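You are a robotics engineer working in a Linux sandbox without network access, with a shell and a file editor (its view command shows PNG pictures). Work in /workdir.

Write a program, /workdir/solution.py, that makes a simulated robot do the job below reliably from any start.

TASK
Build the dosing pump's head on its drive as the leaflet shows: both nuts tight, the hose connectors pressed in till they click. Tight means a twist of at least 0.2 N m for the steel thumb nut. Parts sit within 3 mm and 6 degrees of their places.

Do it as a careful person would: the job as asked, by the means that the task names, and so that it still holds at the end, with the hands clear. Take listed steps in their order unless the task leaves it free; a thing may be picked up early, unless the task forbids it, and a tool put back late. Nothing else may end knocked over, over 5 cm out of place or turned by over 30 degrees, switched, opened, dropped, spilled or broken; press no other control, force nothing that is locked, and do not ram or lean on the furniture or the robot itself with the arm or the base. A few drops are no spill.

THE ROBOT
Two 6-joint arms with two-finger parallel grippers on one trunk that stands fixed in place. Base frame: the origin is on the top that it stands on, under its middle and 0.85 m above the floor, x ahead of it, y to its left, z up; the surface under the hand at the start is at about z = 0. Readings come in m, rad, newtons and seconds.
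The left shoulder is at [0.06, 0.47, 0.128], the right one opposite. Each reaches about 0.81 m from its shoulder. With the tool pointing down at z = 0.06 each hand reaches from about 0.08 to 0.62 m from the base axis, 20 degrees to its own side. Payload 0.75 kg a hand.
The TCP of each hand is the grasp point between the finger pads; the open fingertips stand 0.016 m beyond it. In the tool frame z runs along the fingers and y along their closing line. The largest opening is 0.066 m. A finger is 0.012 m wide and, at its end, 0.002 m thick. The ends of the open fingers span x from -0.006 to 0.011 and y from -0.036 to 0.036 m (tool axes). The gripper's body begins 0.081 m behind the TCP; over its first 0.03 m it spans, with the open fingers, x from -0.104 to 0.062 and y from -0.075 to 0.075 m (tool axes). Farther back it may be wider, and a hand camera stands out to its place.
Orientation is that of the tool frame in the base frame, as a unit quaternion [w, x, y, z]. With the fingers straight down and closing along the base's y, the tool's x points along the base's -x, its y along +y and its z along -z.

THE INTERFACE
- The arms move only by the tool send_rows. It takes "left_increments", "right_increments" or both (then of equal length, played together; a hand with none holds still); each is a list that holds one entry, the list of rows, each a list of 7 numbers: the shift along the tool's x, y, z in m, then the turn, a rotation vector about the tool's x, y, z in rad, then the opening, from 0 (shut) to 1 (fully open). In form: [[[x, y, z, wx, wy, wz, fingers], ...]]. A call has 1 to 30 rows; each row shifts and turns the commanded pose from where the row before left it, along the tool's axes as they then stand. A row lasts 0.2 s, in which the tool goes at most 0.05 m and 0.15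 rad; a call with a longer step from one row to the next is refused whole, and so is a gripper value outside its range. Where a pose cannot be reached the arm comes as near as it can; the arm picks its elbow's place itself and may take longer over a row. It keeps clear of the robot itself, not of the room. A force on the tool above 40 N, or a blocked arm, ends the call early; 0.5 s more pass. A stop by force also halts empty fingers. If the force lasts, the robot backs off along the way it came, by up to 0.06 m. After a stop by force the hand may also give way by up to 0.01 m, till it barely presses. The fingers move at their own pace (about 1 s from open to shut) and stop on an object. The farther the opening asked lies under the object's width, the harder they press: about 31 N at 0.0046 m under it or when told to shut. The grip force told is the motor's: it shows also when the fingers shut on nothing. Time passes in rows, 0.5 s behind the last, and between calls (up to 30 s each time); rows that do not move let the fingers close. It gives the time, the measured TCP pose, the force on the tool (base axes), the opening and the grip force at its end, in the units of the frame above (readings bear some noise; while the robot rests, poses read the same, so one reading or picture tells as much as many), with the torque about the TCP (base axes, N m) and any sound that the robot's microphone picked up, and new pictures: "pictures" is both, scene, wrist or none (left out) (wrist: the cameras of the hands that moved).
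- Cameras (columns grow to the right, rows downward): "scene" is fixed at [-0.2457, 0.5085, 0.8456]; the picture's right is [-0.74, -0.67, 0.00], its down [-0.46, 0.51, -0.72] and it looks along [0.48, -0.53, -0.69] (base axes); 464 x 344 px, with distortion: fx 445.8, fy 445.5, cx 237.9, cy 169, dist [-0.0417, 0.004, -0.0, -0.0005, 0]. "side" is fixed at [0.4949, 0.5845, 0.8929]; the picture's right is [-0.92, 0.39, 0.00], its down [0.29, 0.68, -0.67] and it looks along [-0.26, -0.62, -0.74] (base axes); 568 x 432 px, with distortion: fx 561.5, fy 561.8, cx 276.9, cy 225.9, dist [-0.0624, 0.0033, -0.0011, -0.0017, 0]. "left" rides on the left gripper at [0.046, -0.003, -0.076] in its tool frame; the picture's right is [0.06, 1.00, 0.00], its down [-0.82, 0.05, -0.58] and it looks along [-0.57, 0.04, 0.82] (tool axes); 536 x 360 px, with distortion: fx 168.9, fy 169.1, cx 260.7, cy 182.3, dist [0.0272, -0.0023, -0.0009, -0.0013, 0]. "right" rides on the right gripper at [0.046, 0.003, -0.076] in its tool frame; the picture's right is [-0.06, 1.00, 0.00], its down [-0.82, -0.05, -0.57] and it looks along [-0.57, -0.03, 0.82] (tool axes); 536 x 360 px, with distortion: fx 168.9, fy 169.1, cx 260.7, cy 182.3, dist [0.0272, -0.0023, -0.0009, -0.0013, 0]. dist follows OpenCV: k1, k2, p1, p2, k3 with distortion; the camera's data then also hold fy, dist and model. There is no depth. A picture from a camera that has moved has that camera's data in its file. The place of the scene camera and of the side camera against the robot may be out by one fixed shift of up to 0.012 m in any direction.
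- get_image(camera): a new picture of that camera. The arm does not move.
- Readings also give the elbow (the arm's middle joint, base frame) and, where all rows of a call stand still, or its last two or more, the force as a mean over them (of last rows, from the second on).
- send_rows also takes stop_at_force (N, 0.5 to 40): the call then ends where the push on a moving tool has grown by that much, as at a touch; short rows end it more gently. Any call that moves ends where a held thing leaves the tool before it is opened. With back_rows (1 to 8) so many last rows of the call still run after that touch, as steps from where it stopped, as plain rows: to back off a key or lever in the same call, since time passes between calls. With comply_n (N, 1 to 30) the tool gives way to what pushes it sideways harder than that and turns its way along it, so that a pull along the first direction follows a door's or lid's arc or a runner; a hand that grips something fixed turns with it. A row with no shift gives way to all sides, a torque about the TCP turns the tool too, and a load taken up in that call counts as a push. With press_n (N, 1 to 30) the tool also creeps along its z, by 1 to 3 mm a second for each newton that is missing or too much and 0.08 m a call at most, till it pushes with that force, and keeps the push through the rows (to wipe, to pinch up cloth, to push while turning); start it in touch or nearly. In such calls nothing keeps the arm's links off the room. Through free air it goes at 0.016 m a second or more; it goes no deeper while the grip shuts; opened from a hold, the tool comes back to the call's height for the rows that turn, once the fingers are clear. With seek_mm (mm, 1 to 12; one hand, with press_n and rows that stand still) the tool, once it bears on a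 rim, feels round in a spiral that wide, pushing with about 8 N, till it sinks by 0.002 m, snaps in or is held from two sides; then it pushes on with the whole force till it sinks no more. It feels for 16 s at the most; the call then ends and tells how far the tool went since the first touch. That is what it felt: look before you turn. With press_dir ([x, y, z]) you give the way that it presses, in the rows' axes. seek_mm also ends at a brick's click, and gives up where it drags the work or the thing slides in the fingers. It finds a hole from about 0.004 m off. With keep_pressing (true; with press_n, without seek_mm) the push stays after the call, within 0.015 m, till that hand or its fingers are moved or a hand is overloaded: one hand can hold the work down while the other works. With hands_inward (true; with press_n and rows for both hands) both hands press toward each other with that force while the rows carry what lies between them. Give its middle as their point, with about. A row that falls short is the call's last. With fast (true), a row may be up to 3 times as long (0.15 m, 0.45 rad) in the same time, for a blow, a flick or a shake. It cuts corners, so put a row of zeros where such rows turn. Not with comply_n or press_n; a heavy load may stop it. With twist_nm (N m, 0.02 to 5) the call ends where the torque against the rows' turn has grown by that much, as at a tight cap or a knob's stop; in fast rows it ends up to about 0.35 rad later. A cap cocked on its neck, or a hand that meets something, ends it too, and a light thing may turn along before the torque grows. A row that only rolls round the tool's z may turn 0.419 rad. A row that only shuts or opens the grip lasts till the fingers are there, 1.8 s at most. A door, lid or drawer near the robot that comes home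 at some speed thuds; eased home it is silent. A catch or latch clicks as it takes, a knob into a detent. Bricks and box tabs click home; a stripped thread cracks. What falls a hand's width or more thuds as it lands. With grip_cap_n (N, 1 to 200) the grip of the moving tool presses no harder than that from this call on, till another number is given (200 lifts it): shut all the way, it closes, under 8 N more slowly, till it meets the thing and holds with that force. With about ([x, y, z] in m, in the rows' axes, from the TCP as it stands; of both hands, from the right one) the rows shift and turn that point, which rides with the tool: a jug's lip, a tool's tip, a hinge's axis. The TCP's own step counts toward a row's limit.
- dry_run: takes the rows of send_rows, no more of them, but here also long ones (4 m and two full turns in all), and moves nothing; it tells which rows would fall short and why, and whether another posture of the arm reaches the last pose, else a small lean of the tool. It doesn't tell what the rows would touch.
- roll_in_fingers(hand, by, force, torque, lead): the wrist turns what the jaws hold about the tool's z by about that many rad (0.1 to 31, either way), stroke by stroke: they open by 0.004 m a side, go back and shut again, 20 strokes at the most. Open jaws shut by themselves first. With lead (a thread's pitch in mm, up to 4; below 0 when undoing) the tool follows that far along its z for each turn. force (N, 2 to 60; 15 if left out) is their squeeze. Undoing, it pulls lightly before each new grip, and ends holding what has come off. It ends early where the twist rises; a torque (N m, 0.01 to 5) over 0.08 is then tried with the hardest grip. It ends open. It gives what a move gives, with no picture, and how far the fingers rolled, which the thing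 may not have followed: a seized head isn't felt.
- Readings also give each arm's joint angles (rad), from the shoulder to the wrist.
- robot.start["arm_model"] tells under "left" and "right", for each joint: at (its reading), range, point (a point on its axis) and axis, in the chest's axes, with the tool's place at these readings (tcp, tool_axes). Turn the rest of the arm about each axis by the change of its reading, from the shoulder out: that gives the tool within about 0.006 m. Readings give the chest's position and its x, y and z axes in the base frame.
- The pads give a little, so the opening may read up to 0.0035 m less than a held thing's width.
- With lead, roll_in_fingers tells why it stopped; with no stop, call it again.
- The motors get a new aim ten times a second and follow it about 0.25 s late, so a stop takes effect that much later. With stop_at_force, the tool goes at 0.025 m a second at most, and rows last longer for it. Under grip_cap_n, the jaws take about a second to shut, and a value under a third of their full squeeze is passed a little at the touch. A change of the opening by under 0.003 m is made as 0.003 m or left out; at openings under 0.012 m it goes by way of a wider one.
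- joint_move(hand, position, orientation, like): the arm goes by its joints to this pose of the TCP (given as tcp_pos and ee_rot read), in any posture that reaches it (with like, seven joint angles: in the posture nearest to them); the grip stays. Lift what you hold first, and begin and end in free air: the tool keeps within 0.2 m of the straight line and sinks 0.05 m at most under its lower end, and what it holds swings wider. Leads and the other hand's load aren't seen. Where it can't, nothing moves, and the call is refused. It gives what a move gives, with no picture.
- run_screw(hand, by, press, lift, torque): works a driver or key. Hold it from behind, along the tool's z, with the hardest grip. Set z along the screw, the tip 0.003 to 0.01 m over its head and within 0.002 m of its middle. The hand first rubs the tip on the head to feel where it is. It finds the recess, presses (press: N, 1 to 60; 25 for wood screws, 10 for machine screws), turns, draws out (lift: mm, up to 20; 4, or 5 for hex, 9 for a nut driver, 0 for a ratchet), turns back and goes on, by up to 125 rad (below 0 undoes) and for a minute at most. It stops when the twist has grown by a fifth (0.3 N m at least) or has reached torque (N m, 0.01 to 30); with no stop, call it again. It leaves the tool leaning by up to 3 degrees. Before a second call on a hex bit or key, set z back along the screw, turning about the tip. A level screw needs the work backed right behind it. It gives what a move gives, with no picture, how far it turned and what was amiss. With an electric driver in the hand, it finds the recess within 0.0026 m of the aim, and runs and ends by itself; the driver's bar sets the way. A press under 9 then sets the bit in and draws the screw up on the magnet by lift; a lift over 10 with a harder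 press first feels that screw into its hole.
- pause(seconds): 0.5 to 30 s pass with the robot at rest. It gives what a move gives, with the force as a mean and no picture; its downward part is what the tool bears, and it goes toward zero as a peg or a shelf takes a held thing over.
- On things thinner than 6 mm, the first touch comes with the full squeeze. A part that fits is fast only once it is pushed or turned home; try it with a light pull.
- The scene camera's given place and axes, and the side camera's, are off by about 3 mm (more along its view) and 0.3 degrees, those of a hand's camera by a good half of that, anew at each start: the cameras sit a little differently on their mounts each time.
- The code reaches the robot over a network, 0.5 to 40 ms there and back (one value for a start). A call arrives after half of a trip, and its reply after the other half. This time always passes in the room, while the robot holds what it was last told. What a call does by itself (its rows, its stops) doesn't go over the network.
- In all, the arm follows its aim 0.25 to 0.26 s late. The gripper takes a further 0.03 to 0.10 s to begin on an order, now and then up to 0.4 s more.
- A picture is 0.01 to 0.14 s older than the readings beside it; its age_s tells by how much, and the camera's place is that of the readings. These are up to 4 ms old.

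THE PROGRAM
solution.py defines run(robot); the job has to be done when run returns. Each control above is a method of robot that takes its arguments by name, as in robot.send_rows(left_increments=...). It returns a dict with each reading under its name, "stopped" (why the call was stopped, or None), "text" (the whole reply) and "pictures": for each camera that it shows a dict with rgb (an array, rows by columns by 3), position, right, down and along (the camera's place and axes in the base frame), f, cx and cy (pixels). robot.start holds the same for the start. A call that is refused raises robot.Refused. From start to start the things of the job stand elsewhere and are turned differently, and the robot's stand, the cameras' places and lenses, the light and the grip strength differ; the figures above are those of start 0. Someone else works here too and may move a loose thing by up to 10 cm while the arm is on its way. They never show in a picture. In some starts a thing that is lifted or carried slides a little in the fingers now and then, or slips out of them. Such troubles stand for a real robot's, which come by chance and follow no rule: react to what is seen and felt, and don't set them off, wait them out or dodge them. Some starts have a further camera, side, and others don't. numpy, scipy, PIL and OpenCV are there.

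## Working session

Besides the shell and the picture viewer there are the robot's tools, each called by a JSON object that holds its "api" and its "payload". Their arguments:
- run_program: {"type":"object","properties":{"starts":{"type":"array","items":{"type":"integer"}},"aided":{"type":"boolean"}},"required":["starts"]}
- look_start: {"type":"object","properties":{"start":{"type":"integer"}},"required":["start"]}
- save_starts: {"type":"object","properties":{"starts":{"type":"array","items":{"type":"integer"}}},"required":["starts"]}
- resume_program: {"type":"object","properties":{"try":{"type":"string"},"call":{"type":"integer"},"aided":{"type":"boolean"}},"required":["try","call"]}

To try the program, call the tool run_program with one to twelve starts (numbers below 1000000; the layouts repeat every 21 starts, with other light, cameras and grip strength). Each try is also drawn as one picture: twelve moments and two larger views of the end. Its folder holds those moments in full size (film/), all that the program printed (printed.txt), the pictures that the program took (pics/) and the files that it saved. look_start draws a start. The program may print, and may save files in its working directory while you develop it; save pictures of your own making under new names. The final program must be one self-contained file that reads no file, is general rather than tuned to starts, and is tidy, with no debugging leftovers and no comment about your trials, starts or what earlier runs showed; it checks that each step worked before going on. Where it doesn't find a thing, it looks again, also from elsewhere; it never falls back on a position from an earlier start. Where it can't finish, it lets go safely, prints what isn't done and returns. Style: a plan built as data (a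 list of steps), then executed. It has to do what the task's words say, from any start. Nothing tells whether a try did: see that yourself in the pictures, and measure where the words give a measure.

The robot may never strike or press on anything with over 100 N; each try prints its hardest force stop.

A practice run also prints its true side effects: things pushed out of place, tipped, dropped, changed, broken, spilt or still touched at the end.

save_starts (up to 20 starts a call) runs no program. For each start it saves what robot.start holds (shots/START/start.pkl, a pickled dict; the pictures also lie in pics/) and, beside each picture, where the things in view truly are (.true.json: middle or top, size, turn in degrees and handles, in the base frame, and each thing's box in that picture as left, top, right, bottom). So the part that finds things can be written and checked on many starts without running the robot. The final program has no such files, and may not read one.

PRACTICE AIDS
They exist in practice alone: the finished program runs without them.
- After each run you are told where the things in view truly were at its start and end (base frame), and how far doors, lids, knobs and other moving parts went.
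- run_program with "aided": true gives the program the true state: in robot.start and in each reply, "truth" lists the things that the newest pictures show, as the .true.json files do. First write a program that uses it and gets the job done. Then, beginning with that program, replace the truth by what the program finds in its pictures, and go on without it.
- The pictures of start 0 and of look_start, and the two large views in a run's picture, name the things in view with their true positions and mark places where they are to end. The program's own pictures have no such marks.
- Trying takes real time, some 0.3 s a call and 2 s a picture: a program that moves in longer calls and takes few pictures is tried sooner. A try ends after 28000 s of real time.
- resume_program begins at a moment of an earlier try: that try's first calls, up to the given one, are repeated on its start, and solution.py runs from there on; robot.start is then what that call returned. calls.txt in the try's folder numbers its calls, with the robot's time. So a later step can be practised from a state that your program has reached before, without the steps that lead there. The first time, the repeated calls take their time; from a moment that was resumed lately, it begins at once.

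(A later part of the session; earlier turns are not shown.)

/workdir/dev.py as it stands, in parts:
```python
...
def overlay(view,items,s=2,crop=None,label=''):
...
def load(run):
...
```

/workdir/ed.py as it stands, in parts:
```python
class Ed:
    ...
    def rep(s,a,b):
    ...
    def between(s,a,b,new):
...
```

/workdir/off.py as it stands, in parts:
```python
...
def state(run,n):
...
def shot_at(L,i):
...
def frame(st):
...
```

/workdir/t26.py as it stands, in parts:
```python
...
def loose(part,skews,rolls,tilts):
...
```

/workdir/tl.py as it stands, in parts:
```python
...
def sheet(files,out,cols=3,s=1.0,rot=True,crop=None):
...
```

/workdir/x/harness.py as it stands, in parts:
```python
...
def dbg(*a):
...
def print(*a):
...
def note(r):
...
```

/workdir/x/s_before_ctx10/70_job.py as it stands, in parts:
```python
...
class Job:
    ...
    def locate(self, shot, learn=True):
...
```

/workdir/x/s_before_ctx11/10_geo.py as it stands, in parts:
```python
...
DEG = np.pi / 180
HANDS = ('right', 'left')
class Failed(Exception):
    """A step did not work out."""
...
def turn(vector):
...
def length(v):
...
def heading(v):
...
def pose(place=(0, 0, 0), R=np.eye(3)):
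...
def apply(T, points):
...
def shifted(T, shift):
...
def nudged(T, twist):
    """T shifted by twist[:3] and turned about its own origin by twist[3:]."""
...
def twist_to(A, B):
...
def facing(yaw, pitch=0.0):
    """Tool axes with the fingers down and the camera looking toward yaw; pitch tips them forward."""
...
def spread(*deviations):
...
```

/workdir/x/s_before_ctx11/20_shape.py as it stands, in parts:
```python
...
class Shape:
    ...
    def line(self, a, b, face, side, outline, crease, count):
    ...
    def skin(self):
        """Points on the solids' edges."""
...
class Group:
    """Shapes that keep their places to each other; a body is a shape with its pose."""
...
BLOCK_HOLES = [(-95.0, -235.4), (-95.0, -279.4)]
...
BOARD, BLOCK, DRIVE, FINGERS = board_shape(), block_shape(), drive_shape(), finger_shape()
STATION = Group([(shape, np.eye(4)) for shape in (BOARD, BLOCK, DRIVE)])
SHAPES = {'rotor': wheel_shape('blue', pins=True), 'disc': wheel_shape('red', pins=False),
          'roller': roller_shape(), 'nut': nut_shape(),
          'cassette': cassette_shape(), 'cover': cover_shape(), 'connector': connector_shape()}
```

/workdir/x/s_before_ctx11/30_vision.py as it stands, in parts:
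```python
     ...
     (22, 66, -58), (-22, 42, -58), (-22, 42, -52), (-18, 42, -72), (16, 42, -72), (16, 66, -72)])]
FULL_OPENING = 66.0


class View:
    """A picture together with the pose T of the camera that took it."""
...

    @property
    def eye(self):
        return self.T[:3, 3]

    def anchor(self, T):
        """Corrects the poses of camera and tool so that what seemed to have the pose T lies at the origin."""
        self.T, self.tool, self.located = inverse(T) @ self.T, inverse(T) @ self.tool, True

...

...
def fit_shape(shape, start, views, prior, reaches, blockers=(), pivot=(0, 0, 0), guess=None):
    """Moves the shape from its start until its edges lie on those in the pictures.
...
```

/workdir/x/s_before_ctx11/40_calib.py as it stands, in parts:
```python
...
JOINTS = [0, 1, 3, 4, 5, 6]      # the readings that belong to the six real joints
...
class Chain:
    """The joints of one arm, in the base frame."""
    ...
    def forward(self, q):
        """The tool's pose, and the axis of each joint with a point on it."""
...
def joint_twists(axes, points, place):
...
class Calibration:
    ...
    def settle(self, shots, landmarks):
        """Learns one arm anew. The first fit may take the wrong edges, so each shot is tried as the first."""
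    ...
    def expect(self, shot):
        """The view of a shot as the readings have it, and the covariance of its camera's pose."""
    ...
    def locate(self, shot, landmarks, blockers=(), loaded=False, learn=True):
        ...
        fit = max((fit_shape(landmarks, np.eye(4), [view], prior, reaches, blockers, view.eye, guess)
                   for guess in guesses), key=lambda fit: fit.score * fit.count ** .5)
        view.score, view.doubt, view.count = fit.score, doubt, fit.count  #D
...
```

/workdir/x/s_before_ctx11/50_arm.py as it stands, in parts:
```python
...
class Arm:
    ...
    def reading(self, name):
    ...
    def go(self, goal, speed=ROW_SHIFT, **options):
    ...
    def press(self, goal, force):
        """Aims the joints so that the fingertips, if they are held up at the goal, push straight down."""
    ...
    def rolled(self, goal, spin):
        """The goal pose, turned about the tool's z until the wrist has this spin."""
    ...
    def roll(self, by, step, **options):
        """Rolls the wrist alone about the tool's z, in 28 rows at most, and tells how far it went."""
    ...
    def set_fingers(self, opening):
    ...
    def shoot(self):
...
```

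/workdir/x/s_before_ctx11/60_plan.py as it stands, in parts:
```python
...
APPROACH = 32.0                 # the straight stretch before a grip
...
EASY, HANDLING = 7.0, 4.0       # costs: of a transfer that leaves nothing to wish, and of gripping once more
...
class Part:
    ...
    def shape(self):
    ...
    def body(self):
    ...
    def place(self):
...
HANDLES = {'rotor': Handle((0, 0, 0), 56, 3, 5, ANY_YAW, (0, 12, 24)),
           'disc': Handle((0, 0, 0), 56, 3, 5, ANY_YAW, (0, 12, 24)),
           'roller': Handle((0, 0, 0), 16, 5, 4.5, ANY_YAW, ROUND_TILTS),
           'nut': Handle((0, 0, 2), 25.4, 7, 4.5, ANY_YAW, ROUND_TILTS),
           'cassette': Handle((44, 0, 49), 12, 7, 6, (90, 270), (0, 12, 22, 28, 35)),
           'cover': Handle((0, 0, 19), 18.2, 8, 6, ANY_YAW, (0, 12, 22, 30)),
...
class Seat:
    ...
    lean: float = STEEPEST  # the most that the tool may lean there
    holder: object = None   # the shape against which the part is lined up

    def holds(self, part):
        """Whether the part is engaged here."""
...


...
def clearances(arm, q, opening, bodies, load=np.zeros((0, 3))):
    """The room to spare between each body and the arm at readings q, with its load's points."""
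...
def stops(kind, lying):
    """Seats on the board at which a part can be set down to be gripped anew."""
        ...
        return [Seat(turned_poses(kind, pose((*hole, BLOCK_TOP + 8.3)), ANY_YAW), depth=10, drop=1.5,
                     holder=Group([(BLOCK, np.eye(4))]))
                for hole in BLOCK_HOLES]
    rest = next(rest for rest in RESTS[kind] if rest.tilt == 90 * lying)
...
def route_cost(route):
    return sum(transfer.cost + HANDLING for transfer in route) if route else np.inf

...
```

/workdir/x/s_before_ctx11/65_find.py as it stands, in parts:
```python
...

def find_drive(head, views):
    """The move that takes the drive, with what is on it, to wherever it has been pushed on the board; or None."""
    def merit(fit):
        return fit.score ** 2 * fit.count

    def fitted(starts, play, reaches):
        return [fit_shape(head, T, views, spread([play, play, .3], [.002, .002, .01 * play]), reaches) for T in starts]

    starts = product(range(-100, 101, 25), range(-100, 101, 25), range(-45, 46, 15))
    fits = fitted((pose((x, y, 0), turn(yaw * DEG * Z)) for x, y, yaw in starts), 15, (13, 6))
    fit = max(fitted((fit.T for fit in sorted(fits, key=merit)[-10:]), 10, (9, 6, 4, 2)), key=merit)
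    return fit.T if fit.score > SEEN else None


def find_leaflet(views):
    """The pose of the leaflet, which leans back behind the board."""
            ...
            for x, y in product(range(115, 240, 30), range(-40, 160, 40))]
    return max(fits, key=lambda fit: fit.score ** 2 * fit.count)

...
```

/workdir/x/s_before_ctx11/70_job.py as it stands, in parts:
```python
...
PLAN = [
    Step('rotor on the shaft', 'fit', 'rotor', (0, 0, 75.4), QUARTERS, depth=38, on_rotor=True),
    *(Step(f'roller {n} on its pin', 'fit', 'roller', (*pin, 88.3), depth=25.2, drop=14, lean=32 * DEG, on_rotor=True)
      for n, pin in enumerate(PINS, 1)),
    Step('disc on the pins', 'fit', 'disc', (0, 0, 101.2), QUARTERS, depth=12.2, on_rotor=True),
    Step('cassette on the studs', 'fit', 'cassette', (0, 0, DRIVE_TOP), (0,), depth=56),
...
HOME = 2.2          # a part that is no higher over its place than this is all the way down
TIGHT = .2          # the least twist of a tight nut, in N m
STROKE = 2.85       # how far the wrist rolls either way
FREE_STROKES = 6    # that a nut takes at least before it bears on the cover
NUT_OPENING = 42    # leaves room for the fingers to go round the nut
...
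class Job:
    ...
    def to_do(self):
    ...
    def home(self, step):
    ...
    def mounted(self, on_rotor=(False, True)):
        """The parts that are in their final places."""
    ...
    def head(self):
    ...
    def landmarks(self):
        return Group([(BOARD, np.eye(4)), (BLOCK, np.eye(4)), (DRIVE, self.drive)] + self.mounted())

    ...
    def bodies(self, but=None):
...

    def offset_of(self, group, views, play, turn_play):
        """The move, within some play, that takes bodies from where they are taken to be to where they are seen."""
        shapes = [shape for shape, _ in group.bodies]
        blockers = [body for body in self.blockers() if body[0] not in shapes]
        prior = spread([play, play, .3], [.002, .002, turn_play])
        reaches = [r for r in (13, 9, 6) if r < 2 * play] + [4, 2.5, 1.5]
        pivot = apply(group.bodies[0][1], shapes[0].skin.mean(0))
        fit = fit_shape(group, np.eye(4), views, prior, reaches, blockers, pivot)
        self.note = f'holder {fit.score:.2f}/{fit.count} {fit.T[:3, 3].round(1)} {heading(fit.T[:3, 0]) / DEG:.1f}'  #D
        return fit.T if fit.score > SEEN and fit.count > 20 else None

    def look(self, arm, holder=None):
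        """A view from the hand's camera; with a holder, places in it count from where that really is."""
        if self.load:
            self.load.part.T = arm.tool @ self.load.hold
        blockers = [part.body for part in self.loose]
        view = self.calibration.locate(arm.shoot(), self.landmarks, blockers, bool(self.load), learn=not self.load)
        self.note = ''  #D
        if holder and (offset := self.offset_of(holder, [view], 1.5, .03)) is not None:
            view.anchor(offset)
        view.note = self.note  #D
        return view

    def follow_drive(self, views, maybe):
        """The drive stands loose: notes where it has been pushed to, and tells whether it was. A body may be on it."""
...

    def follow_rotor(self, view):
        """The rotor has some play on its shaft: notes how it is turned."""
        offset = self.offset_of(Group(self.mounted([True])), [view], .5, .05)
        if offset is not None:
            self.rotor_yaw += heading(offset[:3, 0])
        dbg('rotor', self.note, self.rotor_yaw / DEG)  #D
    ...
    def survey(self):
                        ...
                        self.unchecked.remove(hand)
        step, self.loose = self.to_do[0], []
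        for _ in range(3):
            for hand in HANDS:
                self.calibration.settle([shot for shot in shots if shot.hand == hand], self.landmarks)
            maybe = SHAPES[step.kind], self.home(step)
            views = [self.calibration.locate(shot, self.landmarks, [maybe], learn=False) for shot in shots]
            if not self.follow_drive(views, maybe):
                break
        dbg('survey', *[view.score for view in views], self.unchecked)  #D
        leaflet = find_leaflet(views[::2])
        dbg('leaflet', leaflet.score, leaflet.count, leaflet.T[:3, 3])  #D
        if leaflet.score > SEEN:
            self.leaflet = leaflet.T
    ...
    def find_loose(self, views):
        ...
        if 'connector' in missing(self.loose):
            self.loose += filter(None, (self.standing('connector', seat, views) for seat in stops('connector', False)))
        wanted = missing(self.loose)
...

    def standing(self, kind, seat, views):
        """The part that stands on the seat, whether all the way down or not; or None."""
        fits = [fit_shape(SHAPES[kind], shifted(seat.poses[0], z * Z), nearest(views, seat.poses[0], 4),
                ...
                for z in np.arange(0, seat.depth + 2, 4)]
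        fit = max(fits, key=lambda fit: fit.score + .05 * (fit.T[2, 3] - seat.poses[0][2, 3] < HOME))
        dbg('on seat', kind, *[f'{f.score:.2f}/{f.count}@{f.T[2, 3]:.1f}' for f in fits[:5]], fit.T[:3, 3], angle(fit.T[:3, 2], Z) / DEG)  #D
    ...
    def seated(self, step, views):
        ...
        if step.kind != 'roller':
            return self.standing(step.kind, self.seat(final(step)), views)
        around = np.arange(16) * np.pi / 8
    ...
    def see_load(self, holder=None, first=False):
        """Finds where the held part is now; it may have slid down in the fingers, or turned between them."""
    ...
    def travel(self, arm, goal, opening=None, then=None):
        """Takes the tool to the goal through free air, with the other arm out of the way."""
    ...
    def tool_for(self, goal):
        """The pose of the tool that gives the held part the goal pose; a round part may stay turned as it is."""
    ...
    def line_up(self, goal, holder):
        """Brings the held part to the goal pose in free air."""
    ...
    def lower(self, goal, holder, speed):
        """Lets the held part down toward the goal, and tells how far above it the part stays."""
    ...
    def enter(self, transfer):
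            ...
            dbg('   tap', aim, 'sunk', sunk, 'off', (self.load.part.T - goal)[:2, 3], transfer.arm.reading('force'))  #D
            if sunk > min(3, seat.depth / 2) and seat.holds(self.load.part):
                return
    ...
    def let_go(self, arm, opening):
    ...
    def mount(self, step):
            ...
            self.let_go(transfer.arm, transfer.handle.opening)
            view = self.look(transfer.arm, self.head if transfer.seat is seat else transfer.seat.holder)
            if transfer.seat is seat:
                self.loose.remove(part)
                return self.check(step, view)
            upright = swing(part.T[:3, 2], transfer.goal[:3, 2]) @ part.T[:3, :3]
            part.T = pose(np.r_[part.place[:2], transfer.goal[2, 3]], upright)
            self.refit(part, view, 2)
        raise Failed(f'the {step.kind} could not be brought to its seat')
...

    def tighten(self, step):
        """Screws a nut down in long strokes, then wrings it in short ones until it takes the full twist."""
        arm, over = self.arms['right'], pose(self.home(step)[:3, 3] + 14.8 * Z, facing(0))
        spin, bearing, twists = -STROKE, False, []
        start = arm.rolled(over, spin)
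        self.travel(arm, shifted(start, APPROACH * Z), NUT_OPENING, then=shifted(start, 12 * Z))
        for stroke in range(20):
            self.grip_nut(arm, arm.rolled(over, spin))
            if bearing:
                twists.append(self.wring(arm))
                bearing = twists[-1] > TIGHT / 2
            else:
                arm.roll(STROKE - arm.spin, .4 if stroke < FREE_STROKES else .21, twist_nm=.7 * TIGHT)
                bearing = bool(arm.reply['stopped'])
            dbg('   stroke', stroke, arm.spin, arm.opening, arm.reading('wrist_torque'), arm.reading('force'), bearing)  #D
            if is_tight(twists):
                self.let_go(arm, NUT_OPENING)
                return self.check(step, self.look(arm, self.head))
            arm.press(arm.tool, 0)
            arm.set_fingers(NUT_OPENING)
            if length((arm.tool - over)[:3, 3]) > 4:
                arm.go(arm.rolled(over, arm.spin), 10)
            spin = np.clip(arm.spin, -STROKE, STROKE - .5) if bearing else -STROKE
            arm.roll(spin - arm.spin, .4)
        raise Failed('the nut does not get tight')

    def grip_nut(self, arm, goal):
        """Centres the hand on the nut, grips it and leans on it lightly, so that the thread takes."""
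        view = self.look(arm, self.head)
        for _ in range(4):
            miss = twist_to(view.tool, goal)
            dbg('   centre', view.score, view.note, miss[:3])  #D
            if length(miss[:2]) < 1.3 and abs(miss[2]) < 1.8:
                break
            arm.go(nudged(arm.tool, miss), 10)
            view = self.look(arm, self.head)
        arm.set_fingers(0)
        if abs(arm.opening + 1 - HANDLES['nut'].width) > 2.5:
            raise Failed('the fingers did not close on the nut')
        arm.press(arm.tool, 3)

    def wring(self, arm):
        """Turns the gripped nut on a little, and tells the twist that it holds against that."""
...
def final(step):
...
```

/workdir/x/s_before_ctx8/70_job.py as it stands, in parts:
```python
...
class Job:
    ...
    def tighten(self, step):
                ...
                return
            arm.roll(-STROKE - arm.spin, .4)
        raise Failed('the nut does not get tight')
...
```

```bash
cd /workdir && cat > t35.py <<'EOF'
import re,sys,glob,numpy as np
np.set_printoptions(precision=1,suppress=True)
out=[]
for d in sorted(sum((glob.glob(f'runs/{r}_start*') for r in sys.argv[1:]),[])):
    cur=None
    def flush():
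        if cur and cur['loads'] and cur['loads'][-1][1][2]<33 and cur['taps']:
            hole=cur['loads'][-1][1][:2]+cur['loads'][-1][2][:2]-cur['goal']
            first=[l for l in cur['loads'] if 38<l[1][2]<60 and l[0]<cur['taps'][0] and abs(l[1][1]-cur['goal'][1])<6]
            e=np.array([l[2][:2]-hole for l in first]); out.append(e[-1])
            print(d[5:],first[-1][0],cur['goal'][1].round(),cur['lean'],'taps',len(cur['taps']),'err',e[0],e[-1],'off',first[-1][1][:2]-cur['goal'],first[-1][3])
    for l in open(d+'/dbg.txt'):
        m=re.search(r"== route (\w+).*?\[\('(\w+)', [^,]*, \[([-\d.]+), ([-\d.]+), ([-\d.]+)\], (\d+)\)",l)
        if m:
            flush(); cur=None
            if m[1]=='connector' and float(m[4])<-200 and 25<float(m[5])<40: cur=dict(goal=np.array([-95,-257.4+22*np.sign(float(m[4])+257)]),loads=[],taps=[],lean=m[6])
        if cur:
            m=re.search(r'\[(\d+) .* load ([\d.]+) (holder \S+)?.* at \[(.*?)\] TRUE-est \[(.*?)\]',l)
            if m: cur['loads'].append((int(m[1]),np.array(m[4].split(),float),np.array(m[5].split(),float),f'{m[2]} {m[3]}'))
            m=re.search(r'\[(\d+) .* tap ',l)
            if m: cur['taps'].append(int(m[1]))
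    flush()
print(np.mean(out,0),np.std(out,0))
EOF
python3 t35.py 029 031 | sed -E 's/ +/ /g; s/\[ /[/g'
```

```text
029_start43 842 -235.0 45 taps 1 err [-0. -0.8] [-0.5 -1.1] off [-0.5 -0. ] 0.8 holder 0.93/60
029_start43 1311 -235.0 45 taps 1 err [-1.1 0.1] [-0.3 0.2] off [-0.7 -0.2] 0.9 holder 0.96/32
029_start50 946 -235.0 48 taps 1 err [0.2 -0.6] [-0.3 -1. ] off [0.3 -0. ] 0.91 holder 0.98/32
029_start52 1266 -235.0 48 taps 2 err [0.2 -0.5] [0.4 -0.3] off [-0.4 -0.7] 0.89 holder 0.98/34
029_start52 1727 -235.0 42 taps 1 err [0.6 0.8] [0.3 0.8] off [-0.3 0.2] 0.83 holder 0.96/35
029_start55 886 -235.0 48 taps 1 err [-0.4 0.1] [0. -0.3] off [0. 0.3] 0.92 holder 0.96/38
029_start55 1655 -235.0 48 taps 1 err [-0.5 -0.8] [-0.3 -0.2] off [0.3 0.2] 0.86 holder 0.95/35
029_start62 1198 -235.0 45 taps 1 err [-0.3 0.3] [-0. 0.2] off [0. -0.2] 0.94 holder 0.97/34
029_start62 1607 -235.0 42 taps 1 err [-0.4 -0.7] [-0.2 -0.9] off [0.2 -0.1] 0.84 holder 0.88/57
029_start63 786 -235.0 48 taps 1 err [-1. -1.] [-0.6 -0.2] off [0.6 0.2] 0.93 holder 1.00/35
029_start63 1224 -235.0 48 taps 1 err [-0.2 -0.7] [-0.5 -0.2] off [-0.5 0.2] 0.92 holder 1.00/34
029_start66 913 -235.0 48 taps 1 err [-0.6 0.2] [-0.4 -0.4] off [-0.6 0.4] 0.92 holder 0.96/36
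029_start66 1354 -235.0 45 taps 1 err [-0.4 0.5] [-0.6 0.3] off [0.6 -0.3] 0.85 holder 0.99/34
029_start70 884 -235.0 42 taps 1 err [0.5 0.3] [1.2 -1.4] off [-0.2 -0.6] 0.66 holder 0.63/54
029_start70 1304 -235.0 45 taps 1 err [0.5 0.2] [0.5 0.1] off [-0.5 -0.1] 0.96 holder 0.99/33
029_start72 990 -235.0 42 taps 1 err [0.5 0.4] [0.7 -0.1] off [0.3 0.1] 0.82 holder 0.96/36
029_start77 1696 -235.0 48 taps 1 err [-0.1 -0.5] [0.4 -0.4] off [0.6 0.4] 0.9 holder 0.99/31
029_start77 2150 -235.0 42 taps 3 err [0.4 0.5] [-0.3 0.6] off [0.3 0.4] 0.81 holder 0.98/56
031_start50 848 -235.0 42 taps 1 err [0.2 0.7] [-0.6 0. ] off [-0.5 -0. ] 0.74 holder 0.85/55
031_start50 1283 -235.0 45 taps 1 err [1.2 -0.3] [0.9 0.2] off [0.1 -0.2] 0.94 holder 0.99/31
031_start54 1501 -235.0 42 taps 1 err [-0.6 -0.1] [-0.3 -0.2] off [-0.6 0.2] 0.82 holder 0.86/59
031_start54 1978 -235.0 45 taps 1 err [-0.8 -1. ] [-0.9 -1. ] off [-0.1 -0. ] 0.95 holder 1.00/32
031_start57 834 -235.0 45 taps 1 err [-0.8 -0.6] [-0.2 -0.7] off [-0.8 -0.3] 0.81 holder 0.93/48
031_start57 1252 -235.0 45 taps 1 err [0.6 0.2] [0.3 1. ] off [0.7 -2. ] 0.82 holder 0.94/47
031_start59 1203 -235.0 45 taps 1 err [-0.1 -0.4] [-0.4 0.4] off [-0.6 -0.4] 0.91 holder 0.98/34
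031_start59 1660 -235.0 45 taps 1 err [-0.4 -0.7] [-0.8 -0.5] off [-0.2 -0.5] 0.9 holder 0.99/30
031_start65 862 -235.0 45 taps 1 err [-0.6 0.2] [-0.6 1.1] off [0.6 -0.1] 0.89 holder 0.97/35
031_start65 1324 -235.0 45 taps 1 err [-0.7 -0.1] [-1.3 -0.2] off [0.3 -0.8] 0.86 holder 0.98/33
031_start67 889 -235.0 48 taps 2 err [0. -0.2] [-0.3 0.5] off [-0.7 0.5] 0.9 holder 0.92/31
031_start67 1144 -235.0 45 taps 1 err [-0.2 0. ] [-0.7 -0.3] off [-0.3 -0.7] 0.93 holder 1.00/30
031_start68 1619 -235.0 45 taps 1 err [0.6 0.8] [0.5 0.5] off [0.5 -0.5] 0.94 holder 0.99/36
031_start68 2179 -235.0 48 taps 1 err [-0. 0.1] [-0. 0.1] off [0. -0.1] 0.91 holder 0.96/35
031_start72 1245 -235.0 42 taps 1 err [-0.1 -0.5] [0.4 -0.8] off [-0.4 0.8] 0.84 holder 0.96/40
031_start72 1699 -235.0 45 taps 1 err [0.2 -0.3] [-0.4 0.2] off [0.4 -0.2] 0.93 holder 0.99/31
031_start74 1007 -235.0 48 taps 1 err [0.4 -1.3] [0. -1.] off [0.1 -0.1] 0.75 holder 0.84/60
031_start74 1548 -235.0 45 taps 1 err [-0. -0.5] [-0.4 -0.7] off [-0.6 -0.3] 0.93 holder 0.97/34
031_start79 1467 -235.0 45 taps 2 err [-0.9 0.2] [-0.8 -0.4] off [-0.3 1.3] 0.93 holder 0.99/33
031_start79 2038 -235.0 45 taps 1 err [0.5 -0.5] [0.4 -0.6] off [-0.4 0.6] 0.94 holder 0.98/33
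031_start81 1308 -235.0 42 taps 1 err [0.2 -0.9] [0.2 -1.1] off [-1.2 -0.9] 0.79 holder 0.84/55
031_start81 1782 -235.0 45 taps 2 err [-1.4 0. ] [-1.8 -0.2] off [-1.2 0.2] 0.92 holder 0.98/32
[-0.2 -0.2] [0.6 0.6]
```

```bash
cd /workdir && cat > t36.py <<'EOF'
from dev import *
import glob
rows=[]
for d in sorted(glob.glob('runs/031_start*')+glob.glob('runs/029_start*')):
    st,L=load(d[5:]); ch=Chain(st,'right'); q0=np.array(st['right_joint angles'])[JOINTS]
    for i,(n,k,r,_) in enumerate(L):
        if n!='send_rows' or 'right_increments' not in k: continue
        q=np.array(r['right_joint angles'])[JOINTS]; T,ax,pt=ch.forward(q); J=joint_twists(ax,pt,T[:3,3]); J[:3]/=1000
        tau=J.T@np.r_[r['right_force'],r['right_wrist_torque']]
        rows.append(np.r_[q,q-q0,tau,r['right_force'],bool(r['stopped']),r['right_opening']]); q0=q
np.save('/tmp/f.npy',np.array(rows))
EOF
python3 t36.py; python3 - <<'EOF'
import numpy as np
np.set_printoptions(precision=2,suppress=True,linewidth=150)
R=np.load('/tmp/f.npy'); q,dq,tau,F=R[:,:6],R[:,6:12],R[:,12:18],R[:,18:21]
for lo,hi in((.3,.55),(.55,.7),(.7,.9),(.9,1.2)):
    for s1 in(-1,1):
        for s2 in(-1,0,1):
            m=(q[:,2]>lo)&(q[:,2]<=hi)&(dq[:,1]*s1>.004)&((dq[:,2]*s2>.004) if s2 else abs(dq[:,2])<.004)
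            if m.sum(): n=np.linalg.norm(F[m],axis=1); print(lo,hi,'sh',s1,'el',s2,m.sum(),'tau',np.median(tau[m],0),'|F| med %.0f max %.0f'%(np.median(n),n.max()))
EOF
```

```text
0.3 0.55 sh -1 el -1 4 tau [0.77 1.73 3.22 0.04 3.11 0.01] |F| med 18 max 20
0.3 0.55 sh -1 el 1 1 tau [-1.1  -0.98 -3.86  0.1  -4.28 -0.  ] |F| med 25 max 25
0.3 0.55 sh 1 el -1 8 tau [0.5  1.46 2.53 0.08 2.66 0.01] |F| med 15 max 23
0.55 0.7 sh -1 el -1 7 tau [-0.28  2.32  1.74 -0.09 -0.05  0.01] |F| med 6 max 18
0.55 0.7 sh -1 el 1 8 tau [ 0.1   0.18 -3.33 -0.1  -3.73 -0.01] |F| med 21 max 24
0.55 0.7 sh 1 el -1 29 tau [0.34 1.56 3.48 0.04 3.08 0.01] |F| med 17 max 21
0.55 0.7 sh 1 el 0 2 tau [-0.27  0.88  2.68  0.07  2.6  -0.01] |F| med 13 max 16
0.55 0.7 sh 1 el 1 4 tau [-0.55 -1.76 -1.03  0.06 -0.07 -0.02] |F| med 6 max 11
0.7 0.9 sh -1 el -1 14 tau [-0.04  2.4   0.91 -0.03 -0.53  0.01] |F| med 6 max 22
0.7 0.9 sh -1 el 0 3 tau [-0.06 -0.19  0.05 -0.04 -0.87 -0.01] |F| med 6 max 16
0.7 0.9 sh -1 el 1 14 tau [-0.33 -0.65 -4.02  0.03 -3.6   0.  ] |F| med 20 max 24
0.7 0.9 sh 1 el -1 88 tau [0.11 1.47 3.51 0.01 2.68 0.  ] |F| med 16 max 19
0.7 0.9 sh 1 el 0 4 tau [ 0.01 -0.2   1.59 -0.06  1.58 -0.04] |F| med 9 max 19
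0.7 0.9 sh 1 el 1 8 tau [-0.08 -1.17 -0.76  0.02  0.1  -0.01] |F| med 4 max 12
0.9 1.2 sh -1 el -1 100 tau [ 0.01  2.08  0.85  0.02 -0.57 -0.01] |F| med 5 max 18
0.9 1.2 sh -1 el 0 31 tau [ 0.01  0.56 -1.92  0.01 -2.01 -0.  ] |F| med 10 max 18
0.9 1.2 sh -1 el 1 124 tau [-0.   -0.55 -3.65  0.05 -2.82 -0.  ] |F| med 16 max 20
0.9 1.2 sh 1 el -1 228 tau [ 0.05  0.85  2.99 -0.01  2.01  0.  ] |F| med 12 max 18
0.9 1.2 sh 1 el 0 28 tau [ 0.09 -0.24  0.93  0.02  0.94 -0.01] |F| med 6 max 15
0.9 1.2 sh 1 el 1 71 tau [-0.03 -1.57 -1.25 -0.01 -0.09  0.  ] |F| med 5 max 17
```

```bash
cd /workdir && python3 - <<'EOF'
from ed import Ed
Ed('20_shape.py').rep('''STATION = Group([(shape, np.eye(4)) for shape in (BOARD, BLOCK, DRIVE)])
''','''FIXTURES = Group([(BOARD, np.eye(4)), (BLOCK, np.eye(4))])
STATION = Group(FIXTURES.bodies + [(DRIVE, np.eye(4))])
''')
e=Ed('70_job.py')
e.rep('''        return Group([(BOARD, np.eye(4)), (BLOCK, np.eye(4)), (DRIVE, self.drive)] + self.mounted())''',
'''        return Group(FIXTURES.bodies + [(DRIVE, self.drive)] + self.mounted())''')
e.rep('''    def look(self, arm, holder=None):
        """A view from the hand's camera; with a holder, places in it count from where that really is."""
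        if self.load:
            self.load.part.T = arm.tool @ self.load.hold
        blockers = [part.body for part in self.loose]
        view = self.calibration.locate(arm.shoot(), self.landmarks, blockers, bool(self.load), learn=not self.load)
''','''    def look(self, arm, holder=None, shot=None):
        """A view from the hand's camera; with a holder, places in it count from where that really is."""
        if self.load:
            self.load.part.T = arm.tool @ self.load.hold
        shot, blockers = shot or arm.shoot(), [part.body for part in self.loose]
        view = self.calibration.locate(shot, self.landmarks, blockers, bool(self.load), learn=not self.load)
''')
s=open('s/70_job.py').read()
a=s.index('    def follow_drive('); b=s.index('    def follow_rotor(')
s=s[:a]+'''    def look_at_head(self, arm, step):
        """A view of the head from the empty hand, which also shows whether the drive has been pushed."""
        shot = arm.shoot()
        self.follow_drive([shot], step)
        return self.look(arm, self.head, shot)

    def follow_drive(self, shots, step):
        """The drive stands loose: notes where it is now, and tells how far it has been pushed."""
        heads = self.head, Group(self.head.bodies + [(SHAPES[step.kind], self.home(step))])
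        views = [self.calibration.locate(shot, FIXTURES, heads[1].bodies, learn=False) for shot in shots]
        views = nearest(views, self.drive, 5)
        searches = [lambda head, play=play: self.offset_of(head, views, play, play / 80) for play in (3, 8)]
        searches += [lambda head: find_drive(head, views)] * (len(views) > 1)
        offsets = (search(head) for search in searches for head in heads)
        moved = next((offset @ self.drive for offset in offsets if offset is not None), None)
        dbg('   drive', *[view.score for view in views], self.note)  #D
        if moved is None:
            raise Failed('the drive is not where it was')
        way = length(twist_to(self.drive, moved) * [1, 1, 0, 0, 0, 50])
        if way > .8:
            self.drive = pose((*moved[:2, 3], 0), turn(heading(moved[:3, 0]) * Z))
        return way

'''+s[b:]
a=s.index('        step, self.loose = self.to_do[0], []'); b=s.index("        dbg('survey'")
s=s[:a]+'''        step, self.loose = self.to_do[0], []
        if self.surveys > 1:
            with suppress(Failed):
                self.follow_drive(shots, step)
        for _ in range(3):
            for hand in HANDS:
                self.calibration.settle([shot for shot in shots if shot.hand == hand], self.landmarks)
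            if self.follow_drive(shots, step) < 1.5:
                break
        maybe = SHAPES[step.kind], self.home(step)
        views = [self.calibration.locate(shot, self.landmarks, [maybe], learn=False) for shot in shots]
'''+s[b:]
a=s.index('    def tighten('); b=s.index('    def wring(')
s=s[:a]+'''    def tighten(self, step):
        """Screws a nut down in long strokes, then wrings it in short ones until it takes the full twist."""
        arm, bearing, twists = self.arms['right'], False, []
        self.travel(arm, shifted(self.nut_grip(arm, step, -STROKE), APPROACH * Z), NUT_OPENING)
        for stroke in range(20):
            self.grip_nut(arm, step)
            if bearing:
                twists.append(self.wring(arm))
                bearing = twists[-1] > TIGHT / 2
            else:
                arm.roll(STROKE - arm.spin, .4 if stroke < FREE_STROKES else .21, twist_nm=.7 * TIGHT)
                bearing = bool(arm.reply['stopped'])
            dbg('   stroke', stroke, arm.spin, arm.opening, arm.reading('wrist_torque'), arm.reading('force'), bearing)  #D
            self.let_go(arm, NUT_OPENING)
            if is_tight(twists):
                return self.check(step, self.look_at_head(arm, step))
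            if not bearing or arm.spin > STROKE - .5:
                arm.roll(-arm.spin - STROKE * (not bearing), .4)
        raise Failed('the nut does not get tight')

    def nut_grip(self, arm, step, spin):
        return arm.rolled(pose(self.home(step)[:3, 3] + 14.8 * Z, facing(0)), spin)

    def grip_nut(self, arm, step):
        """Brings the hand down on the nut's middle, grips it and leans on it lightly, so that the thread takes."""
        spin = np.clip(arm.spin, -STROKE, STROKE)
        for moves_left in range(5, -1, -1):
            view = self.look_at_head(arm, step)
            miss = twist_to(view.tool, self.nut_grip(arm, step, spin))
            dbg('   centre', view.score, view.note, miss[:3], self.drive[:2, 3], heading(self.drive[:3, 0]) / DEG)  #D
            if not moves_left or length(miss[:2]) < 1.3 and abs(miss[2]) < 1.8:
                break
            arm.go(nudged(arm.tool, miss), 15)
        arm.set_fingers(0)
        if abs(arm.opening + 1 - HANDLES['nut'].width) > 2.5:
            raise Failed('the fingers did not close on the nut')
        arm.press(arm.tool, 3)

'''+s[b:]
open('s/70_job.py','w').write(s)
e=Ed('70_job.py')
e.rep('''            view = self.look(transfer.arm, self.head if transfer.seat is seat else transfer.seat.holder)
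            if transfer.seat is seat:
                self.loose.remove(part)
                return self.check(step, view)
            upright''','''            if transfer.seat is seat:
                view = self.look_at_head(transfer.arm, step)
                self.loose.remove(part)
                return self.check(step, view)
            view = self.look(transfer.arm, transfer.seat.holder)
            upright''')
e.rep('''    def standing(self, kind, seat, views):
        """The part that stands on the seat, whether all the way down or not; or None."""''','''    def standing(self, kind, seat, views, height):
        """The part that stands on the seat, whether down at the height that it should have or not; or None."""''')
e.rep('''(fit.T[2, 3] - seat.poses[0][2, 3] < HOME))''','''(fit.T[2, 3] - height < HOME))''')
e.rep('''self.seat(final(step)), views)''','''self.seat(final(step)), views, step.place[2])''')
e.rep('''            self.loose += filter(None, (self.standing('connector', seat, views) for seat in stops('connector', False)))''',
'''            self.loose += filter(None, (self.standing('connector', seat, views, seat.poses[0][2, 3])
                                        for seat in stops('connector', False)))''')
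e.rep('''sunk > min(3, seat.depth / 2) and''','''sunk > min(3, 2 + seat.depth / 25) and''')
EOF
grep -n "def line_up" -A10 s/70_job.py; cat ed.py
```

```text
407:    def line_up(self, goal, holder):
408-        """Brings the held part to the goal pose in free air."""
409-        for _ in range(3):
410-            self.load.arm.go(self.tool_for(goal), 10)
411-            self.see_load(holder)
412-            miss = twist_to(self.load.arm.tool, self.tool_for(goal))
413-            if length((goal - self.load.part.T)[:2, 3]) < .8 and length(miss[3:]) < 1.5 * DEG:
414-                break
415-
416-    def lower(self, goal, holder, speed):
417-        """Lets the held part down toward the goal, and tells how far above it the part stays."""
class Ed:
    def __init__(s,f): s.f='/workdir/s/'+f if '/' not in f else f; s.t=open(s.f).read()
    def rep(s,a,b):
        assert s.t.count(a)==1,(s.t.count(a),a); s.t=s.t.replace(a,b); open(s.f,'w').write(s.t); return s
    def between(s,a,b,new):
        i=s.t.index(a); j=s.t.index(b,i+1) if b else len(s.t); s.t=s.t[:i]+new+s.t[j:]; open(s.f,'w').write(s.t); return s
```

```bash
cd /workdir && python3 - <<'EOF'
from ed import Ed
e=Ed('70_job.py')
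e.rep("arm.roll(-arm.spin - STROKE * (not bearing), .4)","arm.roll(-STROKE - arm.spin, .4)")
e.rep("        if way > .8:\n","        if way > .8 and any(view.located for view in views):\n")
e.between("    def line_up(","    def lower(",'''    def line_up(self, goal, holder):
        """Brings the held part to the goal pose in free air."""
        arm, part = self.load.arm, self.load.part
        for _ in range(3):
            lowest = arm.line(self.tool_for(shifted(goal, -7 * Z)))[-1]
            if (room := clearances(arm, lowest, arm.opening, self.bodies(part)).min()) < 0: dbg('   room', room)  #D
            if clearances(arm, lowest, arm.opening, self.bodies(part)).min() < -3:
                raise Failed(f'the {part.kind} has shifted in the fingers so that the hand has no room')
            arm.go(self.tool_for(goal), 10)
            self.see_load(holder)
            miss = twist_to(arm.tool, self.tool_for(goal))
            if length((goal - part.T)[:2, 3]) < .8 and length(miss[3:]) < 1.5 * DEG:
                break

''')
e=Ed('60_plan.py')
e.rep('''    holder: object = None   # the shape against which the part is lined up
''','''    holder: object = None   # the shape against which the part is lined up
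    fee: float = 0.0        # for a seat that is hard to see
''')
e.rep('''                     holder=Group([(BLOCK, np.eye(4))]))
                for hole in BLOCK_HOLES]''','''                     holder=Group([(BLOCK, np.eye(4))]), fee=fee)
                for hole, fee in zip(BLOCK_HOLES, (4, 0))]''')
e.rep("return sum(transfer.cost + HANDLING for transfer in route)","return sum(transfer.cost + transfer.seat.fee + HANDLING for transfer in route)")
EOF
grep -n "BLOCK_HOLES =" s/20_shape.py; grep -n "^SEEN\|^SURE" s/*.py; cat dev.py | head -30
cat > t37.py <<'EOF'
from off import *
import re
for run in sys.argv[1:]:
    st,L=load(run); F=frame(st); calls={}
    for l in open(f'runs/{run}/dbg.txt'):
        m=re.search(r'== state (\d+) call (\d+)',l)
        if m: calls[int(m[1])]=int(m[2])
    out=[]
    for n in range(1,15):
        if n not in calls or n-1 not in calls or calls[n-1]>calls[n]: continue
        job=state(run,n); step=PLAN[n-1]; job.done=PLAN[:n-1]
        if step.action!='tighten': job.loose.append(Part(step.kind,job.home(step)))
        shot=shot_at(L,calls[n])[0]
        try: way=job.follow_drive([shot],step); out.append(f'{way:.1f}({job.note.split()[1]})')
        except Failed: out.append('FAIL '+job.note.split()[1])
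    print(run[-2:],*out)
EOF
python3 t37.py $(cd runs; ls -d 031_start*) 2>&1 | grep -v "^   drive\|^\["
```

```text
148:BLOCK_HOLES = [(-95.0, -235.4), (-95.0, -279.4)]
s/65_find.py:69:SEEN = .45      # what fits with this score is taken to be there
s/65_find.py:70:SURE = .66      # a fit with this score is no chance likeness
"""dev helpers: loads the solution's modules as one namespace"""
import glob,pickle,json,sys,time,os
import numpy as np, cv2
from tl import sheet
np.set_printoptions(precision=2,suppress=True,linewidth=200)
for _f in sorted(glob.glob('/workdir/s/[0-9]*.py')): exec(compile(open(_f).read(),_f,'exec'))
def dbg(*a): print(*[round(x,2) if isinstance(x,float) else x for x in a])
def overlay(view,items,s=2,crop=None,label=''):
    im=cv2.resize(view.image[:,:,2::-1].clip(0,255).astype(np.uint8),None,fx=s,fy=s,interpolation=cv2.INTER_CUBIC)
    for i,(shape,T) in enumerate(items):
        m=view.match(shape,T,[b for j,b in enumerate(items) if j!=i],2)
        if not m: continue
        P,px,n,w=m; uv=view.project(apply(T,P)); r=((px-uv)*n).sum(1)
        for u,ok in zip((uv+.5)*s-.5,(abs(r)<.8)&(w>.3)): cv2.circle(im,(int(round(u[0])),int(round(u[1]))),int(s>=3),(0,255,0) if ok else (0,0,255),-1)
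    if crop is not None:
        u=view.project(np.array(crop[0],float))*s; im=cv2.getRectSubPix(im,(crop[1],crop[2]),(float(u[0]),float(u[1])))
    im=im[::-1,::-1].copy(); cv2.putText(im,label,(4,14),0,.5,(0,255,255),1); return im
def load(run):
    st,L=pickle.load(open(sorted(glob.glob(f'/workdir/runs/{run}*/log.pkl'),key=lambda p:(len(p),p))[0] if not os.path.exists(run) else run,'rb'))
    for l in L:
        for p in l[2].get('pictures',{}).values(): p['rgb']=cv2.imdecode(p['rgb'],1)
    return st,L
def pics(run,idx,crop=(170,130,370,290),s=2.6,cols=3,out='v/a.png'):
    st,L=load(run); ims=[]
    for i in idx:
        while not L[i-1][2].get('pictures'): i-=1
        im=list(L[i-1][2]['pictures'].values())[0]['rgb'][::-1,::-1,::-1]
        if crop: im=im[crop[1]:crop[3],crop[0]:crop[2]]
        im=cv2.resize(im,None,fx=s,fy=s,interpolation=cv2.INTER_CUBIC); cv2.putText(im,str(i),(4,14),0,.5,(0,255,255),1); ims.append(im)
    sheet(ims,out,cols,1,rot=False)
50 0.6(0.80/84) 0.5(1.00/39) 0.6(0.95/71) 0.3(1.00/36) 0.3(0.80/69) 0.2(0.98/90) 1.2(0.86/24) 3.6(0.86/97) 0.4(0.87/210) 0.3(0.77/162) 0.2(0.72/160) 0.5(0.85/229) 0.8(0.82/133) 1.0(0.78/276)
54 0.5(0.85/85) 0.5(0.94/69) 0.2(0.93/60) 0.2(0.99/38) 0.3(0.81/66) 0.3(0.92/88) 1.1(1.00/23) 0.8(0.86/91) 0.3(0.91/165) 0.8(0.75/146) 1.0(0.86/172) 0.7(0.84/286) 0.3(0.80/125) 0.5(0.74/268)
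57 0.2(0.95/87) 0.1(0.98/73) 0.3(0.94/72) 0.1(1.00/51) 0.3(0.84/67) 0.1(0.99/92) 0.7(0.99/22) 0.6(0.86/136) 0.5(0.92/188) 3.4(0.82/150) 2.9(0.84/235) 2.8(0.89/235) 2.2(0.80/127) 2.6(0.81/275)
59 0.1(0.96/86) 0.9(1.00/71) 0.9(0.95/70) 0.5(1.00/43) 0.4(0.79/70) 0.1(0.99/91) 0.9(0.95/21) 0.7(0.83/139) 0.2(0.90/184) 0.8(0.73/158) 1.1(0.69/156) 1.0(0.85/230) 0.4(0.83/125) 0.7(0.81/274)
61 0.4(0.93/85) 0.2(0.97/69) 0.1(0.96/54) 0.2(1.00/42) 0.3(0.83/65) 0.2(0.98/89) 0.4(0.77/131) 0.8(0.81/100) 1.3(0.81/143) 1.0(0.60/112) 0.7(0.74/218) 0.4(0.83/287)
65 0.5(0.94/87) 0.3(0.94/72) 0.4(0.96/71) 0.2(0.95/43) 0.9(0.79/67) 0.2(0.98/92) 0.6(0.64/125) 0.5(0.83/139) 0.4(0.83/231) 0.9(0.59/154) 1.6(0.78/151) 1.8(0.83/256) 1.5(0.76/129) 2.1(0.77/267)
67 0.6(0.73/84) 0.5(0.82/93) 0.7(0.93/69) 0.2(1.00/36) 0.5(0.81/68) 0.3(0.92/92) 0.8(0.97/21) 0.4(0.82/138) 0.4(0.89/185) 1.8(0.72/160) 1.7(0.76/153) 1.3(0.86/248) 1.3(0.81/128) 2.2(0.71/271)
68 0.2(0.93/88) 0.3(0.98/71) 0.3(0.99/71) 0.3(1.00/42) 0.6(0.85/67) 0.3(0.98/94) 0.8(0.99/22) 1.2(0.94/89) 1.1(0.85/218) 0.3(0.69/140) 0.7(0.77/161) 0.6(0.87/253) 0.7(0.79/130) 0.4(0.76/274)
72 0.6(0.94/86) 0.3(0.97/73) 0.6(0.93/71) 0.4(1.00/53) 0.8(0.87/67) 0.3(0.97/92) 1.2(0.85/118) 0.7(0.93/116) 0.6(0.92/189) 0.7(0.83/150) 0.8(0.84/225) 0.4(0.90/230) 0.5(0.84/131) 0.6(0.78/274)
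74 0.1(0.96/86) 0.4(0.99/71) 0.3(0.99/72) 0.3(1.00/57) 0.4(0.85/70) 0.2(0.95/64) 0.6(0.81/118) 0.2(0.93/84) 0.6(0.87/152) 1.1(0.80/161) 1.3(0.82/172) 1.3(0.88/228) 1.0(0.81/128) 1.0(0.78/280)
79 0.2(0.95/89) 1.1(0.97/61) 0.4(0.92/71) 0.2(1.00/35) 0.3(0.91/67) 0.1(0.99/93) 0.5(0.87/120) 0.3(0.84/147) 0.6(0.86/226) 2.3(0.76/185) 2.1(0.64/160) 2.2(0.70/161) 1.5(0.81/128) 2.8(0.78/278)
81 0.2(0.90/85) 0.1(0.99/73) 0.2(0.94/71) 0.6(0.99/62) 0.7(0.88/67) 0.3(0.99/90) 0.7(0.76/129) 0.3(0.82/132) 0.2(0.87/190) 0.6(0.74/166) 0.6(0.67/146) 1.4(0.82/231) 0.7(0.83/135) 1.4(0.79/264)
```

```bash
cd /workdir && python3 - <<'EOF'
from ed import Ed
Ed('60_plan.py').rep("zip(BLOCK_HOLES, (4, 0))","zip(BLOCK_HOLES, (0, 4))")
Ed('30_vision.py').rep('''    @property
    def seen(self):''','''    @property
    def merit(self):
        return self.score ** 2 * self.count

    @property
    def seen(self):''')
e=Ed('65_find.py')
e.between("def find_drive(","def find_leaflet(",'''def find_drive(head, views):
    """Fits the drive, with what is on it, wherever it has been pushed to on the board."""
    def fitted(starts, play, reaches):
        fits = [fit_shape(head, T, views, spread([play, play, .3], [.002, .002, .01 * play]), reaches) for T in starts]
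        return sorted(fits, key=lambda fit: -fit.merit)

    starts = product(range(-100, 101, 25), range(-100, 101, 25), range(-45, 46, 15))
    fits = fitted((pose((x, y, 0), turn(yaw * DEG * Z)) for x, y, yaw in starts), 15, (13, 6))
    return fitted((fit.T for fit in fits[:10]), 10, (9, 6, 4, 2))[0]


''')
e.rep("return max(fits, key=lambda fit: fit.score ** 2 * fit.count)","return max(fits, key=lambda fit: fit.merit)")
Ed('40_calib.py').rep("key=lambda fit: fit.score * fit.count ** .5)","key=lambda fit: fit.merit)")
e=Ed('70_job.py')
e.between("    def offset_of(","    def look(",'''    def offset_of(self, group, views, play, turn_play):
        """Fits the move, within some play, that takes bodies from where they are taken to be to where they are seen."""
        shapes = [shape for shape, _ in group.bodies]
        blockers = [body for body in self.blockers() if body[0] not in shapes]
        prior = spread([play, play, .3], [.002, .002, turn_play])
        reaches = [r for r in (13, 9, 6) if r < 2 * play] + [4, 2.5, 1.5]
        pivot = apply(group.bodies[0][1], shapes[0].skin.mean(0))
        fit = fit_shape(group, np.eye(4), views, prior, reaches, blockers, pivot)
        self.note = f'holder {fit.score:.2f}/{fit.count} {fit.T[:3, 3].round(1)} {heading(fit.T[:3, 0]) / DEG:.1f}'  #D
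        return fit

''')
e.rep('''        if holder and (offset := self.offset_of(holder, [view], 1.5, .03)) is not None:
            view.anchor(offset)
''','''        if holder and (offset := self.offset_of(holder, [view], 1.5, .03)).firm:
            view.anchor(offset.T)
''')
e.between("        searches = [lambda head, play","        way = length(",'''        searches = [lambda head: self.offset_of(head, views, 4, .05), lambda head: self.offset_of(head, views, 8, .1)]
        for search in searches + [lambda head: find_drive(head, views)] * (len(views) > 1):
            if (offset := max(map(search, heads), key=lambda fit: fit.merit)).firm:
                break
        else:
            raise Failed('the drive is not where it was')
        moved = offset.T @ self.drive
        dbg('   drive', *[view.score for view in views], f'{offset.score:.2f}/{offset.count}', moved[:2, 3], heading(moved[:3, 0]) / DEG)  #D
''')
e.rep('''        if offset is not None:
            self.rotor_yaw += heading(offset[:3, 0])''','''        if offset.firm:
            self.rotor_yaw += heading(offset.T[:3, 0])''')
Ed('65_find.py').rep('''SEEN = .45      # what fits with this score is taken to be there
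SURE = .66      # a fit with this score is no chance likeness
''','')
Ed('30_vision.py').rep('''FULL_OPENING = 66.0
''','''FULL_OPENING = 66.0
SEEN = .45      # what fits with this score is taken to be there
SURE = .66      # a fit with this score is no chance likeness
''').rep('''    @property
    def seen(self):''','''    @property
    def firm(self):
        """Whether other things can be measured against the shape."""
        return self.count > 20 and self.score > SEEN

    @property
    def seen(self):''')
EOF
sed -n 58,72p s/65_find.py; grep -n "offset_of\|find_drive" s/*.py | cut -c1-150
sed -i "s/out.append(f'{way:.1f}({job.note.split()\[1\]})')/out.append(f'{way:.1f}')/" t37.py;  python3 t37.py $(cd runs; ls -d 031_start*) 2>&1 | grep -v "^   drive\|^\["; python3 t17.py 031_start50 196 226 drive low
```

```text
         'roller': [Rest(0, 8.5, range(1)), Rest(90, 8, range(0, 180, 20))],
         'nut': [Rest(0, 8, range(1)), Rest(180, 8, range(1)), Rest(90, 12.6, range(0, 360, 20)),
                 Rest(37, 10.5, range(0, 360, 30))]}
LEVELS = {'cassette': 42, 'cover': 11, 'rotor': 11, 'disc': 11, 'connector': 11, 'roller': 16, 'nut': 16}
# Turns of a part after which it looks much the same from afar.
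LOOKALIKES = {'nut': [OTHER_END, shifted(OTHER_END, 4 * Z)], 'connector': [shifted(OTHER_END, -4 * Z)],
              **dict.fromkeys(('rotor', 'disc'), [pose(R=turn(yaw * DEG * Z)) for yaw in (-22, 22, 45)])}
WORK_AREA = (-330, -460), (220, 420)


class EdgeMap:
    """The edges on one level as seen from above, each spot taken from the view that is nearest to it."""
    STEP = 1.5

    def __init__(self, views, z, area, blockers):
s/65_find.py:24:def find_drive(head, views):
s/70_job.py:110:    def offset_of(self, group, views, play, turn_play):
s/70_job.py:128:        if holder and (offset := self.offset_of(holder, [view], 1.5, .03)).firm:
s/70_job.py:144:        searches = [lambda head: self.offset_of(head, views, 4, .05), lambda head: self.offset_of(head, views, 8, .1)]
s/70_job.py:145:        for search in searches + [lambda head: find_drive(head, views)] * (len(views) > 1):
s/70_job.py:159:        offset = self.offset_of(Group(self.mounted([True])), [view], .5, .05)
50 0.6 0.3 0.4 0.5 0.8 0.2 1.0 2.6 0.3 0.4 0.2 0.6 0.8 0.9
54 0.6 0.5 0.3 0.2 0.6 0.4 1.2 0.5 0.3 1.0 0.9 0.7 0.3 0.6
57 0.2 0.1 0.1 0.1 0.7 0.1 0.4 0.7 0.4 3.3 2.9 2.8 2.3 2.6
59 0.1 0.9 0.7 0.4 0.4 0.1 0.6 0.7 0.2 0.7 1.0 1.0 0.3 0.8
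61 0.5 0.2 0.3 0.4 0.4 0.2 0.4 1.1 1.4 0.1 0.6 0.3
65 0.5 0.3 0.3 0.3 1.0 0.2 0.7 0.4 0.4 2.6 1.7 1.9 1.5 2.0
67 0.7 0.5 0.6 0.5 0.5 0.3 0.6 0.5 0.4 1.7 1.7 1.3 1.4 2.2
68 0.2 0.4 0.2 0.3 0.4 0.3 0.7 1.0 1.1 0.3 0.7 0.6 0.5 0.4
72 0.5 0.3 0.5 0.4 0.6 0.3 1.2 0.7 0.5 0.7 0.7 0.4 0.5 0.6
74 0.2 0.4 0.3 0.3 0.8 0.6 0.6 0.1 0.5 1.1 1.2 1.2 1.1 1.1
79 0.2 0.7 0.5 0.2 0.4 0.1 0.5 0.4 0.6 2.2 2.1 2.1 1.5 2.8
81 0.2 0.2 0.1 0.5 0.4 0.3 0.8 0.1 0.1 0.6 0.6 1.4 0.7 1.3
196 drive [314 -85  67] -88.0/0
```

```bash
cd /workdir && cat > /tmp/t.py <<'EOF'
from off import *
run='031_start50'; st,L=load(run); job=state(run,8); step=PLAN[7]; job.done=PLAN[:7]; job.loose.append(Part(step.kind,job.home(step)))
shot=shot_at(L,225)[0]
heads=job.head, Group(job.head.bodies + [(SHAPES[step.kind], job.home(step))])
v=job.calibration.locate(shot, FIXTURES, heads[1].bodies, learn=False); e=job.calibration.expect(shot)[0]; print(v.score,v.count,v.doubt,twist_to(e.T,v.T)*[1,1,1,57,57,57])
for h in heads: f=job.offset_of(h,[v],4,.05); print(job.note)
v2=job.calibration.locate(shot, job.landmarks, [heads[1].bodies[-1]], learn=False); print(v2.score,v2.count,twist_to(e.T,v2.T)*[1,1,1,57,57,57])
for h in heads: f=job.offset_of(h,[v2],1.5,.03); print(job.note)
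sheet([overlay(v,FIXTURES.bodies+heads[1].bodies,2)],'v/a.png',1,1,rot=False)
EOF
PYTHONPATH=. python3 /tmp/t.py
```

```text
Traceback (most recent call last):
  File "/tmp/t.py", line 1, in <module>
    from off import *
  File "/workdir/off.py", line 2, in <module>
    from dev import *
  File "/workdir/dev.py", line 3, in <module>
    import numpy as np, cv2
ModuleNotFoundError: No module named 'cv2'
```

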